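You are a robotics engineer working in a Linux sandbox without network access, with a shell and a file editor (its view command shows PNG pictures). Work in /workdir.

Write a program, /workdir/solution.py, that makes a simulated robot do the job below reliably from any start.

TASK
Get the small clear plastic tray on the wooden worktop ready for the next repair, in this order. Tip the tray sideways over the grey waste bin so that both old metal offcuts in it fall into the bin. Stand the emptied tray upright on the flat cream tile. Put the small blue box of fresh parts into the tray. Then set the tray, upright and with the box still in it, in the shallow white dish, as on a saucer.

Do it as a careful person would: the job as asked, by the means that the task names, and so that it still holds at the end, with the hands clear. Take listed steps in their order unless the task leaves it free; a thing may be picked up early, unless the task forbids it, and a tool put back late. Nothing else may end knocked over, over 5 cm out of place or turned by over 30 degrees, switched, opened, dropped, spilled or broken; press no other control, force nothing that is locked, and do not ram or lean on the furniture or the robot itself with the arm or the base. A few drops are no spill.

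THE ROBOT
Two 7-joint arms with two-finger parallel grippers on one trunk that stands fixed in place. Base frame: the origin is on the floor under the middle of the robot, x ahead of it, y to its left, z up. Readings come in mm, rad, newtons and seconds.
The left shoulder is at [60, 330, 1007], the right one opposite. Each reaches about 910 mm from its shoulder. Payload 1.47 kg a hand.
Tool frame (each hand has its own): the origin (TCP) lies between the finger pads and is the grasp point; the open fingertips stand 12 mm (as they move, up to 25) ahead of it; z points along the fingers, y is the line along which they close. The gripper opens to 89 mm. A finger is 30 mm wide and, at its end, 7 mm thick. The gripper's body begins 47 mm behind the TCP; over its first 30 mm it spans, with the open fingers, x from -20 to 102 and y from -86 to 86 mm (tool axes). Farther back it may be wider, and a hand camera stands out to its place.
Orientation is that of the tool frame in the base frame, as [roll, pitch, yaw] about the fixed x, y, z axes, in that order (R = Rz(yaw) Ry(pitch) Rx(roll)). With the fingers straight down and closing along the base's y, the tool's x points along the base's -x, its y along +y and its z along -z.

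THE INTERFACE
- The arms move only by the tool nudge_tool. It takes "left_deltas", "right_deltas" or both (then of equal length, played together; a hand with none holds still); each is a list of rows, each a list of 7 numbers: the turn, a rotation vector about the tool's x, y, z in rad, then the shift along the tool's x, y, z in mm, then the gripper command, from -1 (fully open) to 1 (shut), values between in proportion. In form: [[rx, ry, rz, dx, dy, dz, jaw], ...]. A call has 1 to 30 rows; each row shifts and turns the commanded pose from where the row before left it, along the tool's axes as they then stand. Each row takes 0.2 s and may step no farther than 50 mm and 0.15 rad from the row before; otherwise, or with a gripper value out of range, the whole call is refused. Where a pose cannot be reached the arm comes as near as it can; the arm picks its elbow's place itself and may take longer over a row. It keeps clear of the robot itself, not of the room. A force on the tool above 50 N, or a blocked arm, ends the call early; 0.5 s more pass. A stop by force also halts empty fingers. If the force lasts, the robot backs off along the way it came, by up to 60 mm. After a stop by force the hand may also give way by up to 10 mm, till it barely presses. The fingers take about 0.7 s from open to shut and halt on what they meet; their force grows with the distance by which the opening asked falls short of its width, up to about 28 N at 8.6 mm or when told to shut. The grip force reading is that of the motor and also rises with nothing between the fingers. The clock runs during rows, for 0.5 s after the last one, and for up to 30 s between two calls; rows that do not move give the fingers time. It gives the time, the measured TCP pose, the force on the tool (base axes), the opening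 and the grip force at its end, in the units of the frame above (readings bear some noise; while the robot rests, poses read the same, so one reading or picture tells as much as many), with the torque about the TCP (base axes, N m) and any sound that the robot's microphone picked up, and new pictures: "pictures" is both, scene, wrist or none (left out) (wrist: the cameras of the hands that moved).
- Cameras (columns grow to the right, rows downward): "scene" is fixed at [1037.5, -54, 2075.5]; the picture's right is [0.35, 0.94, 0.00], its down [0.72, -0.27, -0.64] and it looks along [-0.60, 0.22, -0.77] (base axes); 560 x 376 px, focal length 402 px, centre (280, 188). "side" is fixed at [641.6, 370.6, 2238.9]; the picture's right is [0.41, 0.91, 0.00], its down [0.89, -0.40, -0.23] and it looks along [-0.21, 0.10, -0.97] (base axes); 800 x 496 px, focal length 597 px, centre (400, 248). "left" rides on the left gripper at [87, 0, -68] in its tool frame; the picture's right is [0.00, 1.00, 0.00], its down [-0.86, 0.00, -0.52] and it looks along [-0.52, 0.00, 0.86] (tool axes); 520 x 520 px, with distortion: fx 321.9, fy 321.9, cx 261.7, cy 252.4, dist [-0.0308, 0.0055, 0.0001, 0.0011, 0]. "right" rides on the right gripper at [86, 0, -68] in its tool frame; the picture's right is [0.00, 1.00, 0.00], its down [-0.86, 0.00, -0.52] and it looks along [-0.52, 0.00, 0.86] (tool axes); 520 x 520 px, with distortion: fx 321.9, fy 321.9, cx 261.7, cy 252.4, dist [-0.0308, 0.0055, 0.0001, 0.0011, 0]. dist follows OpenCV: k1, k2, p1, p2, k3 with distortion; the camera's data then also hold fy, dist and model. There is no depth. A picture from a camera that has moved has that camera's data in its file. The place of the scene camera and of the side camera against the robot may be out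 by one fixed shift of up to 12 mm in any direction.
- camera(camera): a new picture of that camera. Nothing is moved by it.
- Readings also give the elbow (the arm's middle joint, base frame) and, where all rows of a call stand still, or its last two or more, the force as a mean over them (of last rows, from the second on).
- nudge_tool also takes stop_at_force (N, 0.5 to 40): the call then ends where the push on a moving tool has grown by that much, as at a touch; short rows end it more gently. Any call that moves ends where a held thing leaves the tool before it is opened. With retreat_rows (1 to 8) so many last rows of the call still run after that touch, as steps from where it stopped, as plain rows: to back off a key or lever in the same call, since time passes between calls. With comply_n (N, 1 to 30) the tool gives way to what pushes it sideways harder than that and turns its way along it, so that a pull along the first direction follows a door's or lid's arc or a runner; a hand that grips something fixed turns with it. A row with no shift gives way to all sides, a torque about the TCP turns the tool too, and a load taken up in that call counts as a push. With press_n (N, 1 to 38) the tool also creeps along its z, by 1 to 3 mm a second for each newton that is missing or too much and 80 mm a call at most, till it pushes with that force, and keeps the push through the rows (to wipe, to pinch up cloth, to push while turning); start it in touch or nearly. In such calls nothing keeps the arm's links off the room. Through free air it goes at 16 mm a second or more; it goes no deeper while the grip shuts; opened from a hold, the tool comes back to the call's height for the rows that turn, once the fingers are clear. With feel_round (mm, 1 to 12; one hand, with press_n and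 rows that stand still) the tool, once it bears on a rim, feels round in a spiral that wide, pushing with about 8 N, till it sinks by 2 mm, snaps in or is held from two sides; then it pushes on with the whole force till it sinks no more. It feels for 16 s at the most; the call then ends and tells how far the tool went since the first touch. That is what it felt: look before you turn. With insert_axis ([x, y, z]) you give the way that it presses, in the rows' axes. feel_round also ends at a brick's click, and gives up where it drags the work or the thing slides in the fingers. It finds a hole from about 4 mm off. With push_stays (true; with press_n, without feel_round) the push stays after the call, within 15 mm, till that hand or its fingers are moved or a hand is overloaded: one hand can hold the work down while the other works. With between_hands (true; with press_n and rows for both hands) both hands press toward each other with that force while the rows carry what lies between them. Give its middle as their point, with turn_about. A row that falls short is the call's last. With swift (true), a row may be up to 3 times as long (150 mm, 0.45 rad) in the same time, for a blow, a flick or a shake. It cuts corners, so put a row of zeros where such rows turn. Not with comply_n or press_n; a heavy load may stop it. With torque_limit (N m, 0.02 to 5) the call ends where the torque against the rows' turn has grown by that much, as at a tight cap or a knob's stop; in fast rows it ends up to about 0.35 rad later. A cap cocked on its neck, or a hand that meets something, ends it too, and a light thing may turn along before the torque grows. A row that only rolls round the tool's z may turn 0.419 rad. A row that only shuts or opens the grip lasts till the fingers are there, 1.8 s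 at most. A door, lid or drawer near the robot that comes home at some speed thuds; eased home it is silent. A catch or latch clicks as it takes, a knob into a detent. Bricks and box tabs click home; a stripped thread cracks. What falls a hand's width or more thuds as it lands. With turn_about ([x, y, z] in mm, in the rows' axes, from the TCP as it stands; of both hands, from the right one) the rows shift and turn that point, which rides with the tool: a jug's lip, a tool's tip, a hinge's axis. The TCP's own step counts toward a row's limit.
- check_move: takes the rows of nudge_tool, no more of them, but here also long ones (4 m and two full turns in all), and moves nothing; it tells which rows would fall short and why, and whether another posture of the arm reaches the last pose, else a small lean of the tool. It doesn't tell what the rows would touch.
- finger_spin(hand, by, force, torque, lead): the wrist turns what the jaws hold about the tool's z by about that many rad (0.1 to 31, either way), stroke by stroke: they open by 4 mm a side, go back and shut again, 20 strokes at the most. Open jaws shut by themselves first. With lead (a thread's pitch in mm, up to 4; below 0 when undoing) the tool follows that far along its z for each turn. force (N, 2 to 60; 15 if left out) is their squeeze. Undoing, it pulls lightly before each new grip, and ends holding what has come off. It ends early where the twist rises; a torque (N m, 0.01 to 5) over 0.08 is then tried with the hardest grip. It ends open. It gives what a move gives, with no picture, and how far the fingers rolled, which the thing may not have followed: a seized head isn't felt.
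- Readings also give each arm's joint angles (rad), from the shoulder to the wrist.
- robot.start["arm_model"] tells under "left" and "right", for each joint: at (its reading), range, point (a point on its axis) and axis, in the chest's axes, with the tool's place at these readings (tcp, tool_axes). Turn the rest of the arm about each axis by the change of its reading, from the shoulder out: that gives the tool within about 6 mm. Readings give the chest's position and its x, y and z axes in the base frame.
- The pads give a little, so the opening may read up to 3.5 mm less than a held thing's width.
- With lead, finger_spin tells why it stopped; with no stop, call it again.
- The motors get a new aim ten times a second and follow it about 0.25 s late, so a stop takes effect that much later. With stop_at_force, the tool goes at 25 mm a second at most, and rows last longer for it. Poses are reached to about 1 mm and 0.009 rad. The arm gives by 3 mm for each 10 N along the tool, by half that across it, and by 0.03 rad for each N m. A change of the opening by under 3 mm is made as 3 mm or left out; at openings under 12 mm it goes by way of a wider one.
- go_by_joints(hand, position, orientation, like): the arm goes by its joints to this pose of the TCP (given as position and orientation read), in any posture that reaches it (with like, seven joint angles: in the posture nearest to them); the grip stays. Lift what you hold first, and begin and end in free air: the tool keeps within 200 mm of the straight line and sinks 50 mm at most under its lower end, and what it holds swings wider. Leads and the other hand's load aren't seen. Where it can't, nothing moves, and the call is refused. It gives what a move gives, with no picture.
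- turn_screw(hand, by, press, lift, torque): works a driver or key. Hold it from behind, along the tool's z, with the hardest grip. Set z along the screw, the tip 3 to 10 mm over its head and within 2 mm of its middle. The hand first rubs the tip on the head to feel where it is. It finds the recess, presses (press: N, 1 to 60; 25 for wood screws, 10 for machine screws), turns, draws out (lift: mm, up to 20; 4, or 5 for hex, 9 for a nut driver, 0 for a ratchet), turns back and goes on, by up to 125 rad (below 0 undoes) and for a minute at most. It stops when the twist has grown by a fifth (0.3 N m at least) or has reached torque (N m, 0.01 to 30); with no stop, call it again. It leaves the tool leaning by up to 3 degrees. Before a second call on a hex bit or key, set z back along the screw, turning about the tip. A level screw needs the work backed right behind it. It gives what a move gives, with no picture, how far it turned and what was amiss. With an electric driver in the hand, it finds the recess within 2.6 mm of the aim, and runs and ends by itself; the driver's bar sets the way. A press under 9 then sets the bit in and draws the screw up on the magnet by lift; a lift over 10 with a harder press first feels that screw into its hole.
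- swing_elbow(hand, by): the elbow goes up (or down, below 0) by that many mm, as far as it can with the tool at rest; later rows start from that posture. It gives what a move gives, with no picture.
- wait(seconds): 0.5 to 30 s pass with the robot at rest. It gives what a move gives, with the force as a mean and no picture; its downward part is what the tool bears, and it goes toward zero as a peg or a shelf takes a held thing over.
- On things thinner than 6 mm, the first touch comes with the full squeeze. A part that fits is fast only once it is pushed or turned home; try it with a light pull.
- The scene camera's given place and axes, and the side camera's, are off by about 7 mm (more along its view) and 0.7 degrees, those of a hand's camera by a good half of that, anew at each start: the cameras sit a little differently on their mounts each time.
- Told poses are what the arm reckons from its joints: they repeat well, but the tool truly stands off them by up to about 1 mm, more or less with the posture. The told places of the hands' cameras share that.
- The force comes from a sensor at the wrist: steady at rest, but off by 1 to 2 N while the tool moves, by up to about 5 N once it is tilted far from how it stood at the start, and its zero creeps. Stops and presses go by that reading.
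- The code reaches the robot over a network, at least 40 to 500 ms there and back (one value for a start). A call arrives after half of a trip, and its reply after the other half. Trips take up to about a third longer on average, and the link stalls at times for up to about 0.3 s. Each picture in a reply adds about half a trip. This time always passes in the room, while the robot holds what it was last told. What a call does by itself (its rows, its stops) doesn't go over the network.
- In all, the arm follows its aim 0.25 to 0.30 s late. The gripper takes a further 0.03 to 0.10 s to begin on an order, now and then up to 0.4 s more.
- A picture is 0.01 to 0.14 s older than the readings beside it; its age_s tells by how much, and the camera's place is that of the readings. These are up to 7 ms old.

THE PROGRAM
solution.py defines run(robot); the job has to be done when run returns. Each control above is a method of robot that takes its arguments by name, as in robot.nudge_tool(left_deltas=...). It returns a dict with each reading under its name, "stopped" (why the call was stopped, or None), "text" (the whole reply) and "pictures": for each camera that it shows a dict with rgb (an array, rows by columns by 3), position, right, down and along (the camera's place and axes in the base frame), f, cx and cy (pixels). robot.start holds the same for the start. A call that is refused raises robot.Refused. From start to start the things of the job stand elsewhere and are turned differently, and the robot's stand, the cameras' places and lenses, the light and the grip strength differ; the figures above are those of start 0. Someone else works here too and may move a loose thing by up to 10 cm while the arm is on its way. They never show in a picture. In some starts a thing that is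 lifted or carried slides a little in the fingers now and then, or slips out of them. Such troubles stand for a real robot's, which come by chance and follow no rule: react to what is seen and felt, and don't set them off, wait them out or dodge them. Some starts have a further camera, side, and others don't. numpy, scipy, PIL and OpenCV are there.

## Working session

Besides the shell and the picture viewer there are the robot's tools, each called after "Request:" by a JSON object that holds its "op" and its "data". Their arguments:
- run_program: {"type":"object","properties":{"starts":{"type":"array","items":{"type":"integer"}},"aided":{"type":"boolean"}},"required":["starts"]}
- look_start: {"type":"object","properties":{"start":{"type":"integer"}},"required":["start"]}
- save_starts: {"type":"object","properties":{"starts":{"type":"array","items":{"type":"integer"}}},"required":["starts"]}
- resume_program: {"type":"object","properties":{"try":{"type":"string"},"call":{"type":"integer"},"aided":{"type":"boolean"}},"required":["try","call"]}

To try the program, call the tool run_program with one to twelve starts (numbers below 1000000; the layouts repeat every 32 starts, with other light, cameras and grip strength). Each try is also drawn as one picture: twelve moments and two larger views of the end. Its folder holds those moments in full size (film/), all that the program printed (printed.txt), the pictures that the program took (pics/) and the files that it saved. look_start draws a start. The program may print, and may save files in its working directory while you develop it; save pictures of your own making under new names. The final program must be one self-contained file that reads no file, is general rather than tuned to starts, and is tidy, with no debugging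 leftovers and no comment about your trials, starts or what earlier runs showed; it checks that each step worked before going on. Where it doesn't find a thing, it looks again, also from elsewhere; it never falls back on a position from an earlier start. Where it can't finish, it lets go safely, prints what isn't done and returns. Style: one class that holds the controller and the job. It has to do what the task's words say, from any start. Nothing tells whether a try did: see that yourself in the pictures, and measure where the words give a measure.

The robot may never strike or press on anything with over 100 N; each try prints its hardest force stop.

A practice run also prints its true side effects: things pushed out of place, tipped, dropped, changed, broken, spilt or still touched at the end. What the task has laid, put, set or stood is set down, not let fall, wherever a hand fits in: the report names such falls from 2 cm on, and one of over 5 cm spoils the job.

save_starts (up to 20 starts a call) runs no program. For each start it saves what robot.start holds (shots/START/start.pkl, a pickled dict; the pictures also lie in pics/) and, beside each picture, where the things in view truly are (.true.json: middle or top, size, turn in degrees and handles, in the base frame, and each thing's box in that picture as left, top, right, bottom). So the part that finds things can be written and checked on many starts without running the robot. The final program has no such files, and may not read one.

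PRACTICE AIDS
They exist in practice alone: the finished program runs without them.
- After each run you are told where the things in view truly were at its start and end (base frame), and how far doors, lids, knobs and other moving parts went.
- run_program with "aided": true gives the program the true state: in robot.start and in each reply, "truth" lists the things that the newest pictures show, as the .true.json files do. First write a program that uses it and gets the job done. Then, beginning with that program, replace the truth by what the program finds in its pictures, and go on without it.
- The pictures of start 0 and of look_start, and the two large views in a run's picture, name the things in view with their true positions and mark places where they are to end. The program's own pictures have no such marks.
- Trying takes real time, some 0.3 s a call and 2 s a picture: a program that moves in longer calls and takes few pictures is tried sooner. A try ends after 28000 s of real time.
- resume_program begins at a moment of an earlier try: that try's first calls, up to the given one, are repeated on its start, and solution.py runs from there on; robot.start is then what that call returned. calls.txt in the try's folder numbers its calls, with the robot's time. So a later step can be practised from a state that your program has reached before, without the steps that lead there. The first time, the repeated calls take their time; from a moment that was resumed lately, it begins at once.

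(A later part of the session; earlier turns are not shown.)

```bash
cd /workdir; ls; cat build.sh; wc -l src/*
```

```text
bench_est.pkl
build.sh
devbase.py
dump.py
exp1.py
exp2.py
exp3.py
kin.py
lib.py
mont.py
pics
runs
shots
solution.py
src
start0
t_bench.py
t_common.py
t_dbg.py
t_plan.py
view
vis.py
cat src/[0-9]*.py > lib.py
  160 src/10_head.py
  379 src/20_arm.py
  223 src/30_see.py
  762 total
```

```bash
cd /workdir; cat src/10_head.py src/20_arm.py
```

```text
"""Empty the parts tray into the bin, stand it on the tile, put the box in it and set it in the dish.

Lengths are in mm and angles in rad. A pose is a 4 x 4 matrix. A thing's own frame lies in the
middle of its foot, with x along its longer side and z upward.
"""
import itertools
from types import SimpleNamespace

import cv2
import numpy as np
from scipy.spatial.transform import Rotation

HANDS = ("left", "right")
UP = np.array([0.0, 0.0, 1.0])

# The things of the job: outer sizes, and the wall and floor of the two that are hollow.
SIZE = {"tray": (85, 60, 18), "tile": (100, 76, 12), "box": (48, 46, 34), "dish": (110, 80, 16)}
HOLLOW = ("tray", "dish")
WALL, FLOOR = 3.0, 4.0
BIN_HEIGHT, BIN_FOOT, BIN_RIM = 270.0, 95.0, 120.0

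# The workbench, as lower and upper corners in its own frame: from the front corner of the
# worktop, x along the front edge and y toward the wall.
WORKTOP_Z = 895.0
WORK_MIDDLE = np.array([420.0, 180.0, 0.0])
FURNITURE = {
    "worktop": ((0, 0, -30), (1500, 620, 0)),
    "cupboard": ((0, 0, -895), (1500, 620, -30)),
    "wall": ((-1500, 620, -895), (1500, 700, 1500)),
    "shelf": ((0, 360, 400), (1500, 620, 427)),
    "stock": ((180, 385, 427), (1500, 620, 485)),
    "cabinet": ((581, 117, 0), (1090, 300, 230)),
    "handles": ((612, 85, 0), (1060, 117, 205)),
    "scale": ((355, 308, 0), (527, 528, 20)),
}


# ---------------------------------------------------------------------------------- geometry

def pose(position=(0, 0, 0), turn=(0, 0, 0)):
    """Poses from positions and rotation vectors; both may be stacked."""
    position, turn = np.broadcast_arrays(np.asarray(position, float), np.asarray(turn, float))
    result = np.zeros(position.shape[:-1] + (4, 4))
    turns = Rotation.from_rotvec(turn.reshape(-1, 3).copy()).as_matrix()
    result[..., :3, :3] = turns.reshape(position.shape + (3,))
    result[..., :3, 3] = position
    result[..., 3, 3] = 1
    return result


def upright(position, yaw):
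    return pose(position, np.multiply.outer(yaw, UP))


def inverse(frame):
    return np.linalg.inv(frame)


def transform(frame, points):
    return np.asarray(points, float) @ np.swapaxes(frame[..., :3, :3], -1, -2) + frame[..., None, :3, 3]


def shifted(frame, offset):
    return pose(offset) @ frame


def turned(frame, turn):
    """The pose turned about its own origin by a rotation vector in base axes."""
    result = pose(turn=turn) @ frame
    result[..., :3, 3] = frame[..., :3, 3]
    return result


def yaw_of(frame):
    return np.arctan2(frame[..., 1, 0], frame[..., 0, 0])


def lean_of(frame):
    return np.arccos(np.clip(frame[..., 2, 2], -1, 1))


def wrap(angle, period=2 * np.pi):
    return (angle + period / 2) % period - period / 2


def length(vectors):
    return np.linalg.norm(vectors, axis=-1)


def difference(start, end):
    """The shift and the rotation vector, in base axes, that lead from one pose to another."""
    turn = end[..., :3, :3] @ np.swapaxes(start[..., :3, :3], -1, -2)
    vector = Rotation.from_matrix(turn.reshape(-1, 3, 3)).as_rotvec().reshape(turn.shape[:-1])
    return end[..., :3, 3] - start[..., :3, 3], vector


def grid(*axes):
    return np.stack(np.meshgrid(*axes, indexing="ij"), -1).reshape(-1, len(axes))


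def solid(frame, low, high, kind="block"):
    """A block, an open-topped block ("hollow") or the bin's cone ("bin"), between two corners."""
    low, high = np.asarray(low, float), np.asarray(high, float)
    centre = frame @ pose((low + high) / 2)
    return SimpleNamespace(frame=centre, back=inverse(centre), half=(high - low) / 2, kind=kind)


def thing_solid(name, frame):
    if name == "bin":
        return solid(frame, (-BIN_RIM, -BIN_RIM, 0), (BIN_RIM, BIN_RIM, BIN_HEIGHT), "bin")
    x, y, z = SIZE[name]
    return solid(frame, (-x / 2, -y / 2, 0), (x / 2, y / 2, z), "hollow" if name in HOLLOW else "block")


def distance(solids, points):
    """The distance of each point from the nearest solid; negative within one."""
    flat = np.ascontiguousarray(np.reshape(points, (-1, 3)).T, np.float32)
    nearest = np.full(flat.shape[1], 1e4, np.float32)
    for body in solids:
        back, half = body.back.astype(np.float32), body.half.astype(np.float32)
        local = back[:3, :3] @ flat + back[:3, 3:]
        beyond = np.abs(local) - half[:, None]
        if body.kind == "bin":
            flare = np.clip(local[2] / half[2] + 1, 0, 2) * (BIN_RIM - BIN_FOOT) / 2
            beyond = np.stack([np.abs(np.hypot(local[0], local[1]) - BIN_FOOT - flare + 5) - 5, beyond[2]])
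        gap = np.sqrt((np.maximum(beyond, 0) ** 2).sum(0)) + np.minimum(beyond.max(0), 0)
        if body.kind == "hollow":
            above_floor = local[2] + half[2] - FLOOR
            from_wall = np.hypot(np.maximum(-beyond[:2].max(0) - WALL, 0), np.maximum(beyond[2], 0))
            inside = beyond[:2].max(0) < -WALL
            gap = np.where(inside, np.minimum(above_floor, from_wall), gap)
        np.minimum(nearest, gap, out=nearest)
    return nearest.reshape(np.shape(points)[:-1])


def entry(low, high, start, rays):
    """How far along each ray it enters the block between two corners; infinite where it misses."""
    enter, leave = 0, np.inf
    for axis in range(3):
        rate = 1 / (rays[..., axis] + 1e-9)
        first, second = (low[axis] - start[..., axis]) * rate, (high[axis] - start[..., axis]) * rate
        enter, leave = np.maximum(enter, np.minimum(first, second)), np.minimum(leave, np.maximum(first, second))
    return np.where(enter < leave, enter, np.inf)


def hidden(solids, eye, points):
    """Which points a solid hides from the eye."""
    result = np.zeros(np.shape(points)[:-1], bool)
    for body in solids:
        start = transform(body.back, [eye])[0]
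        rays = transform(body.back, points) - start
        if body.kind == "bin":
            for share in np.linspace(0, 1, 12):
                along = ((2 * share - 1) * body.half[2] - start[2]) / (rays[..., 2] + 1e-9)
                radius = length(start[:2] + along[..., None] * rays[..., :2])
                result |= (radius < BIN_FOOT + share * (BIN_RIM - BIN_FOOT) + 5) & (along > 0) & (along < 0.99)
        else:
            result |= entry(-body.half, body.half, start, rays) < 1 - 2 / length(rays)
    return result


# ----------------------------------------------------------------------------- arm and hand

GAP_OPEN = 88.8
# Chains of spheres over the right arm's links, from the shoulder with all joints at zero:
# (joint that carries it, radius, points). The left arm is its mirror image.
LINKS = (
    (0, 52, ((0, 0, -200), (0, 0, 0))),
    (1, 45, ((0, 75, 0), (0, 75, 110), (0, 0, 110), (0, 0, 180))),
    (2, 44, ((20, 15, 230), (52, 35, 293), (52, -60, 293))),
    (3, 44, ((15, -70, 335), (-25, -72, 378), (-25, 0, 378), (-25, 0, 480))),
    (4, 39, ((-25, -25, 515), (-25, -55, 560), (-25, -52, 635))),
    (5, 41, ((-25, 15, 635), (-101, 0, 632), (-101, 0, 700))),
    (5, 38, ((-60, 3, 655), (-60, 3, 656))),
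    (5, 25, ((-118, 0, 618), (-118, 0, 619))),
)
# Spheres (x, y, z, radius) over the hand's body and camera, in the tool frame.
PALM = np.array([(90, 0, -78, 21), (60, 0, -103, 9), (-37, 0, -89, 22), (-37, 0, -107, 22), (0, 0, -165, 39),
                 (5, 0, -69, 25)] + [(x, side * y, z, radius) for side in (-1, 1) for x, y, z, radius in (
                     (5, 27, -70, 25), (-10, 40, -57, 10), (20, 40, -57, 10), (2, 18, -100, 33),
                     (0, 11, -133, 37), (0, 45, -158, 12))], float)
# Spheres over a finger, from the middle of its pad's end.
FINGER = np.array([(x, 3.5, -3, 3.5) for x in (-12, 0, 12)]
                  + [(x, 6, z, 6) for x in (-9.5, 9.5) for z in (-14, -26, -38)] + [(0, 6, -50, 13)], float)
# Joint ranges narrower than the arm's own keep it off the stretched and the folded postures.
EASY_LOW = np.array([-2.9, -1.6, -2.9, 0.35, -2.9, -1.3, -2.9])
EASY_HIGH = np.array([2.9, 1.6, 2.9, 2.52, 2.9, 2.7, 2.9])


def fingertip(gap):
    """How far the fingertips stand ahead of the TCP: the fingers swing on 55 mm links."""
    return np.sqrt(55 ** 2 - (gap / 2 - 9) ** 2) - 30


def hand_spheres(gaps):
    gaps = np.asarray(gaps, float)
    finger = FINGER + np.column_stack([0 * gaps, gaps / 2, fingertip(gaps), 0 * gaps])[:, None]
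    known = (0, 13, 45, 71, 89)
    knuckle = np.column_stack([0 * gaps, np.interp(gaps, known, (43, 50, 62, 71, 76)),
                               np.interp(gaps, known, (-43, -44, -48, -57, -65)), 0 * gaps + 10])[:, None]
    finger = np.concatenate([finger, knuckle, (knuckle + finger[:, -1:]) / 2], 1)
    return np.concatenate([np.tile(PALM, (len(gaps), 1, 1)), finger, finger * (1, -1, 1, 1)], 1)


def make_arm(start, hand):
    """The arm's joint axes, tool and body spheres in the base frame, with all joints at zero."""
    model = start["arm_model"][hand]
    chest = pose(start["chest position"])
    chest[:3, :3] = np.transpose(start["chest axes"])
    axes = np.array(model["axis"]) @ chest[:3, :3].T
    arm = SimpleNamespace(hand=hand, axes=axes / length(axes)[:, None], points=transform(chest, model["point"]))
    undo = link_poses(arm, -np.array([model["at"]]))[0]
    arm.axes = (undo[:, :3, :3] @ arm.axes[..., None])[..., 0]
    arm.points = transform(undo, arm.points[:, None])[:, 0]
    tool_turn = Rotation.from_matrix(np.transpose(model["tool_axes"])).as_rotvec()
    arm.tool = undo[6] @ chest @ pose(model["tcp"], tool_turn)
    mirror = (1, -1 if hand == "left" else 1, 1)
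    spheres = []
    for joint, radius, chain in LINKS:
        chain = np.array(chain) * mirror + arm.points[0]
        spheres.append((joint, *chain[0], radius))
        for first, last in zip(chain, chain[1:]):
            count = int(round(length(last - first) / 42))
            spheres += [(joint, *point, radius) for point in np.linspace(first, last, count + 1)[1:]]
    spheres = np.array(spheres)
    arm.carrier, arm.centres, arm.radii = spheres[:, 0].astype(int), spheres[:, 1:4], spheres[:, 4]
    arm.rest = np.array(start[hand + "_joint angles"])
    return arm


def link_poses(arm, joints):
    links = np.zeros((len(joints), 7, 4, 4))
    cross = np.cross(np.eye(3), arm.axes[:, None])
    sine, cosine = np.sin(joints)[..., None, None], np.cos(joints)[..., None, None]
    links[..., :3, :3] = np.eye(3) + sine * cross + (1 - cosine) * (cross @ cross)
    links[..., :3, 3] = arm.points - (links[..., :3, :3] * arm.points[:, None]).sum(-1)
    links[..., 3, 3] = 1
    for joint in range(1, 7):
        links[:, joint] = links[:, joint - 1] @ links[:, joint]
    return links


def arm_centres(arm, links):
    return np.concatenate([transform(links[:, joint], arm.centres[arm.carrier == joint]) for joint in range(6)], 1)


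def solve_joints(arm, goals, joints, rounds):
    """Least joint motion toward the tool poses, as the arm itself moves; and which were reached."""
    for last in np.arange(rounds + 1) == rounds:
        links = link_poses(arm, joints)
        tools = links[:, 6] @ arm.tool
        twist = np.cross(tools[:, :3, :3], goals[..., :3, :3], axis=-2).sum(-1) / 2
        error = np.concatenate([(goals[..., :3, 3] - tools[:, :3, 3]) / 300, twist], 1)
        if last:
            facing = (tools[:, :3, :3] * goals[..., :3, :3]).sum((1, 2)) > 2
            return joints, facing & (length(error) < 0.004)
        axes = (links[..., :3, :3] * arm.axes[:, None]).sum(-1)
        pivots = (links[..., :3, :3] * arm.points[:, None]).sum(-1) + links[..., :3, 3]
        columns = np.concatenate([np.cross(axes, tools[:, None, :3, 3] - pivots) / 300, axes], 2)
        damping = np.eye(6) * (1e-4 + 0.02 * length(error) ** 2)[:, None, None]
        step = (columns @ np.linalg.solve(np.swapaxes(columns, 1, 2) @ columns + damping, error[..., None]))[..., 0]
        step *= np.minimum(1, 0.5 / (np.abs(step).max(1, keepdims=True) + 1e-9))
        joints = np.clip(joints + step, EASY_LOW, EASY_HIGH)


def arm_solids(arm, joints):
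    """Blocks around an arm that stands still."""
    links = link_poses(arm, np.array([joints]))
    hand = hand_spheres([GAP_OPEN])[0]
    centres = np.concatenate([arm_centres(arm, links)[0], transform(links[0, 6] @ arm.tool, hand[:, :3])])
    radii = np.concatenate([arm.radii, hand[:, 3]])[:, None]
    groups = np.concatenate([arm.carrier, np.full(len(hand), 6)])
    return [solid(np.eye(4), (centres - radii)[part].min(0), (centres + radii)[part].max(0))
            for part in (groups <= 1, (groups == 2) | (groups == 3), (groups == 4) | (groups == 5), groups == 6)]


# ---------------------------------------------------------------------------------- planning
#
# Ways of moving are weighed many at a time. A set of plans is a dict of arrays with one row for
# each plan: its joints, tool pose, finger gap and cost so far, the poses it has passed ("path"),
# and, where it has to do with a thing, the tool's pose in that thing's frame ("grip").
#
# Room is the distance from obstacles, stretched for the parts that are meant to work near
# small things, so that one limit serves for the arm, the hand and the fingers.

LEAST_ROOM = 10.0
ABOVE = 42.0
POUR_DIP, POUR_ROLL = np.radians(22), np.radians(155)


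def choose(plans, index):
    return {key: value[index] for key, value in plans.items()}


def count(plans):
    return len(plans["cost"])


def repeat(plans, times):
    return choose(plans, np.repeat(np.arange(count(plans)), times))


def cheapest(plans, number, per=None, each=3):
    """The cheapest plans; with per, only so many of those that share that field's value."""
    plans = choose(plans, np.argsort(plans["cost"]))
    if per and count(plans):
        same = plans[per][:, None] == plans[per]
        plans = choose(plans, np.tril(same).sum(1) <= each)
    return choose(plans, slice(number))


def hand_room(world, tools, gaps, grips=None, held=None):
    spheres = hand_spheres(gaps)
    stretch = np.where(spheres[0, :, 3] < 7, 6.0, 2.5)
    centres, radii = transform(tools, spheres[..., :3]), spheres[0, :, 3]
    if held:
        x, y, z = SIZE[held]
        corners = grid(np.linspace(2 - x / 2, x / 2 - 2, 4), np.linspace(2 - y / 2, y / 2 - 2, 3), (7, z - 2))
        centres = np.concatenate([centres, transform(tools @ inverse(grips), corners)], 1)
        radii, stretch = np.append(radii, np.full(len(corners), 2)), np.append(stretch, np.full(len(corners), 6))
    return np.minimum(1.25 * (distance(world.tall, centres) - radii), stretch * (distance(world.low, centres) - radii)).min(1)


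def room(arm, world, joints, gaps, grips=None, held=None):
    links = link_poses(arm, joints)
    tools, centres = links[:, 6] @ arm.tool, arm_centres(arm, links)
    moving = arm.carrier >= 2
    tall, low = (distance(solids, centres[:, moving]) - arm.radii[moving] for solids in (world.tall, world.low))
    palm = np.vstack([PALM[:6], (0, 0, -10, 60)])
    others = arm.carrier <= 3
    own = length(transform(tools, palm[:, :3])[:, :, None] - centres[:, None, others]) - palm[:, 3:] - arm.radii[others]
    camera = length(transform(tools, palm[:1, :3]) - centres[:, arm.carrier == 4]) - palm[0, 3] - 39
    return np.minimum.reduce([tall.min(1), 1.5 * low.min(1), own.min((1, 2)) - 15, camera.min(1),
                              hand_room(world, tools, gaps, grips, held)])


def strain(joints, space):
    """What it costs to stand so near to obstacles and to the ends of the joints' ranges."""
    slack = np.minimum(joints - EASY_LOW, EASY_HIGH - joints).min(1)
    return (20 / np.maximum(space, 1)) ** 2 + 1.5 * ramp(slack, 0.35, 0)


def find_postures(arm, world, plans, random, tries):
    """The plans with joints that put the tool at its pose clear of everything, in several postures each."""
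    wrists = plans["tool"][:, :3, 3] - 247 * plans["tool"][:, :3, 2] - arm.points[0]
    plans = choose(plans, length(wrists) < 720)
    if count(plans):
        plans = choose(plans, hand_room(world, plans["tool"], plans["gap"]) > LEAST_ROOM)
    plans = repeat(plans, tries)
    if not count(plans):
        return plans
    seeds = random.normal((0, 0.3, 0, 1.6, 0, 0.7, 0), (0.6, 0.4, 0.6, 0.4, 1.0, 0.8, 1.5), (count(plans), 7))
    toward = plans["tool"][:, :3, 3] - arm.points[0]
    seeds[:, 0] += np.arctan2(toward[:, 1], toward[:, 0]) * arm.axes[0, 2]
    plans["joints"], reached = solve_joints(arm, plans["tool"], np.clip(seeds, EASY_LOW, EASY_HIGH), 22)
    plans = choose(plans, reached)
    if not count(plans):
        return plans
    space = room(arm, world, plans["joints"], plans["gap"])
    plans["cost"] = plans["cost"] + strain(plans["joints"], space) + 0.1 * (plans["joints"][:, [0, 2, 4]] ** 2).sum(1)
    plans["path"] = plans["tool"][:, None]
    return choose(plans, space > LEAST_ROOM)


def follow(arm, world, plans, goals, held=None):
    """The plans that can go on straight to their goal poses, as they stand there."""
    if not count(plans):
        return plans
    goals = np.broadcast_to(goals, plans["tool"].shape)
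    shift, turn = difference(plans["tool"], goals)
    steps = np.ceil(np.maximum(length(shift) / 22, length(turn) / 0.1) + 1e-6)
    joints, worst = plans["joints"].copy(), np.zeros(count(plans))
    alive = np.ones(count(plans), bool)
    for step in range(1, int(steps.max()) + 1):
        on = np.flatnonzero(alive & (steps >= step))
        if not len(on):
            break
        share = (step / steps[on])[:, None]
        tools = shifted(turned(plans["tool"][on], share * turn[on]), share * shift[on])
        moved, reached = solve_joints(arm, tools, joints[on], 3)
        space = room(arm, world, moved, plans["gap"][on], plans["grip"][on], held)
        jump = np.abs(moved - joints[on]).max(1)
        worst[on] = np.maximum(worst[on], strain(moved, space) + 3 * ramp(jump, 0.15, 0.4))
        alive[on], joints[on] = reached & (space > LEAST_ROOM) & (jump < 0.4), moved
    cost = plans["cost"] + 0.5 * worst + 0.01 * steps
    path = np.concatenate([plans["path"], goals[:, None]], 1)
    return choose({**plans, "joints": joints, "tool": goals, "cost": cost, "path": path}, alive)


def travel(arm, world, plans, key, random, routes, held=None):
    """The plans that can reach the poses in their field key over one point on the way, level with the higher end."""
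    plans = repeat(plans, routes)
    if not count(plans):
        return plans
    shift, turn = difference(plans["tool"], plans[key])
    share = np.clip(0.5 - shift[:, 2:] / 200 + random.normal(0, 0.2, (count(plans), 1)), 0, 1)
    spread = random.choice((0, 30, 70), (count(plans), 1))
    offset = share * shift + spread * random.normal(0, 1, shift.shape)
    offset[:, 2] = np.maximum(shift[:, 2], 0) + spread[:, 0] * random.uniform(0, 1, count(plans))
    plans = follow(arm, world, plans, shifted(turned(plans["tool"], share * turn), offset), held)
    return follow(arm, world, plans, plans[key], held)


def grips_for(name, depth):
    """Tool poses on a thing, with the fingers reaching so deep below its top, and their gaps.

    The tool leans within the plane of the gripped faces. The box is taken across either width;
    the tray across its width, or by pinching one of its end walls.
    """
    x, y, z = SIZE[name]
    if name == "box":
        holds = [(heading, (0, 0), (y, x)[turn % 2], 76, 0) for turn, heading in enumerate(np.arange(4) * np.pi / 2)]
    else:
        holds = [(heading, (-back * np.cos(heading), 0), y, 80, back / 60) for heading in (0, np.pi) for back in (0, 12)]
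        holds += [(heading, (end * (x - WALL) / 2, 0), WALL, 17, 2.0) for heading in (np.pi / 2, -np.pi / 2)
                  for end in (-1, 1)]
    rows = []
    for (heading, place, width, gap, cost), lean in itertools.product(holds, np.radians(np.arange(-30, 71, 10))):
        grip = upright((*place, 0), heading) @ pose(turn=(0, -lean, 0)) @ pose(turn=(np.pi, 0, 0))
        contact = (-15 * np.clip(lean / 0.5, -1, 1), 0, fingertip(width) - 5)
        grip[:2, 3] -= (grip[:3, :3] @ contact)[:2]
        grip[2, 3] = z - depth + fingertip(width) * np.cos(lean) + 15 * abs(np.sin(lean))
        rows.append((grip, width, gap, cost + (lean - 0.45) ** 2 + (lean < -0.1)))
    grips, widths, gaps, costs = (np.array(column, float) for column in zip(*rows))
    return {"grip": grips, "width": widths, "gap": gaps, "cost": costs}


def twisted(grips, skews, widths):
    """The grips turned about the upright through their fingertips; closing turns the thing to match."""
    tips = grips @ pose(np.multiply.outer(fingertip(widths) - 5, UP))
    return turned(tips, np.multiply.outer(skews, UP)) @ inverse(tips) @ grips


def standing_back(tools, back):
    """Where the hand looks from before it comes down on these poses."""
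    return shifted(tools, ABOVE * UP) @ pose(np.multiply.outer(-back, UP))


def plan_reach(arm, world, name, frame, depth, random, skews=(0.0,)):
    """Plans that stand at a grip on the thing. Their path leads back out, to where the approach begins."""
    plans = repeat(grips_for(name, depth), len(skews))
    plans["kind"], plans["skew"] = np.arange(count(plans)), np.resize(skews, count(plans))
    plans["cost"] = plans["cost"] + 10 * np.abs(plans["skew"])
    plans["tool"] = frame @ twisted(plans["grip"], plans["skew"], plans["width"])
    plans = find_postures(arm, world, plans, random, 24)
    if not count(plans):
        return plans
    plans = repeat(cheapest(plans, 200, "kind", 5), 2)
    plans["gripping"] = plans["joints"]
    plans["back"] = np.resize((90.0, 25.0), count(plans))
    plans["cost"] = plans["cost"] - plans["back"] / 100
    plans = follow(arm, world, plans, shifted(plans["tool"], ABOVE * UP))
    plans = follow(arm, world, plans, standing_back(plans["path"][:, 0], plans["back"]))
    plans["origin"] = np.arange(count(plans))
    return plans


def plan_lift(arm, world, reaches, name):
    """The same plans with the thing gripped and lifted."""
    plans = {**reaches, "joints": reaches["gripping"], "tool": reaches["path"][:, 0], "gap": reaches["width"],
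             "path": reaches["path"][:, :1]}
    plans = follow(arm, world, plans, shifted(plans["tool"], ABOVE * UP))
    return follow(arm, world, plans, shifted(plans["tool"], 30 * UP), name)


def plan_set_down(arm, world, plans, name, spots, random, routes):
    """The plans that can carry the held thing to one of the spots, (pose, cost) each, and lower it there."""
    if not count(plans):
        return plans
    plans = repeat(plans, len(spots))
    plans["spot"] = np.arange(count(plans)) % len(spots)
    frames, costs = (np.array(column)[plans["spot"]] for column in zip(*spots))
    plans["end"], plans["cost"] = frames @ plans["grip"], plans["cost"] + costs
    wrists = plans["end"][:, :3, 3] - 247 * plans["end"][:, :3, 2] - arm.points[0]
    space = hand_room(world, plans["end"], plans["gap"], plans["grip"], name)
    plans = choose(plans, (space > LEAST_ROOM) & (length(wrists) < 720))
    if not count(plans):
        return plans
    plans = repeat(cheapest(plans, 1200 // routes, "origin", 6), routes)
    back = random.choice((110.0, 110.0, 30.0), count(plans))
    plans["look"], plans["cost"] = standing_back(plans["end"], back), plans["cost"] - back / 100
    plans = travel(arm, world, plans, "look", random, 1, name)
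    plans = follow(arm, world, plans, shifted(plans["end"], ABOVE * UP), name)
    return cheapest(follow(arm, world, plans, plans["end"], name), 1000)


def plan_pour(arm, world, plans, bin_frame, random, tries):
    """The plans that can bring the tray over the bin, roll it over sideways and right it again.

    The end away from the hand dips as it rolls, so that the offcuts fall clear of the fingers.
    """
    plans = repeat(plans, tries)
    number = count(plans)
    if not number:
        return plans
    toward = bin_frame[:3, 3] - arm.points[0]
    heading = np.arctan2(toward[1], toward[0]) + random.normal(0, 0.5, number)
    held = upright((0, 0, 0), -yaw_of(plans["grip"])) @ plans["grip"]
    pinched = np.abs(held[:, 1, 3]) > 20
    side = np.where(pinched, np.sign(held[:, 1, 3]), random.choice((-1, 1), number))
    rise = random.uniform(45, 110, number)
    centres = bin_frame[:3, 3] + np.outer(BIN_HEIGHT + rise, UP)
    for key, dip, roll in (("level", 0, 0), ("half", POUR_DIP, POUR_ROLL / 2), ("full", POUR_DIP, POUR_ROLL)):
        plans[key] = (upright(centres, heading) @ pose((-15, 0, 0), (0, dip, 0))
                      @ pose(turn=np.outer(side * roll, (1, 0, 0))) @ held)
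        heading = heading + side * random.normal(-0.2, 0.25, number) * (1 if key == "level" else -1)
    plans["cost"] = plans["cost"] + rise / 50
    plans = travel(arm, world, plans, "level", random, 1, "tray")
    for key in ("half", "full", "half", "level"):
        plans = follow(arm, world, plans, plans[key], "tray")
    return cheapest(plans, 1000)


def plan_route(arm, world, start, goal, gap, random):
    """Postures that lead from start to goal by straight moves of the joints, or None."""
    def rate(first, last):
        first, last = np.broadcast_arrays(first, last)
        postures = np.linspace(first, last, 24, axis=1).reshape(-1, 7)
        space = room(arm, world, postures, np.full(len(postures), gap)).reshape(len(first), -1)
        cost = np.abs(last - first) @ (1, 1, 0.5, 0.7, 0.3, 0.3, 0.15) + ((30 / np.maximum(space, 1)) ** 2).mean(1)
        return np.where(space.min(1) > least, cost, np.inf)

    least = min(2 * LEAST_ROOM, room(arm, world, np.array([start, goal]), np.full(2, gap)).min() - 2)
    if rate(start[None], goal[None])[0] < np.inf:
        return [goal]
    vias = start + np.clip(random.uniform(-0.3, 1.3, (500, 1)), 0, 1) * (goal - start)
    vias += random.normal((0, -1, 0, 0, 0, 0, 0), 1.2, vias.shape) * random.uniform(0.1, 0.5, (len(vias), 1))
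    vias = np.clip(vias, EASY_LOW, EASY_HIGH)
    vias = vias[room(arm, world, vias, np.full(len(vias), gap)) > 3 * LEAST_ROOM][:250]
    if not len(vias):
        return None
    out, home = rate(start, vias), rate(vias, goal)
    if (out + home).min() < np.inf:
        return [vias[(out + home).argmin()], goal]
    first, second = grid(np.argsort(out)[:20], np.argsort(home)[:20]).T
    total = out[first] + rate(vias[first], vias[second]) + home[second]
    best = total.argmin()
    return [vias[first[best]], vias[second[best]], goal] if total[best] < np.inf else None
```

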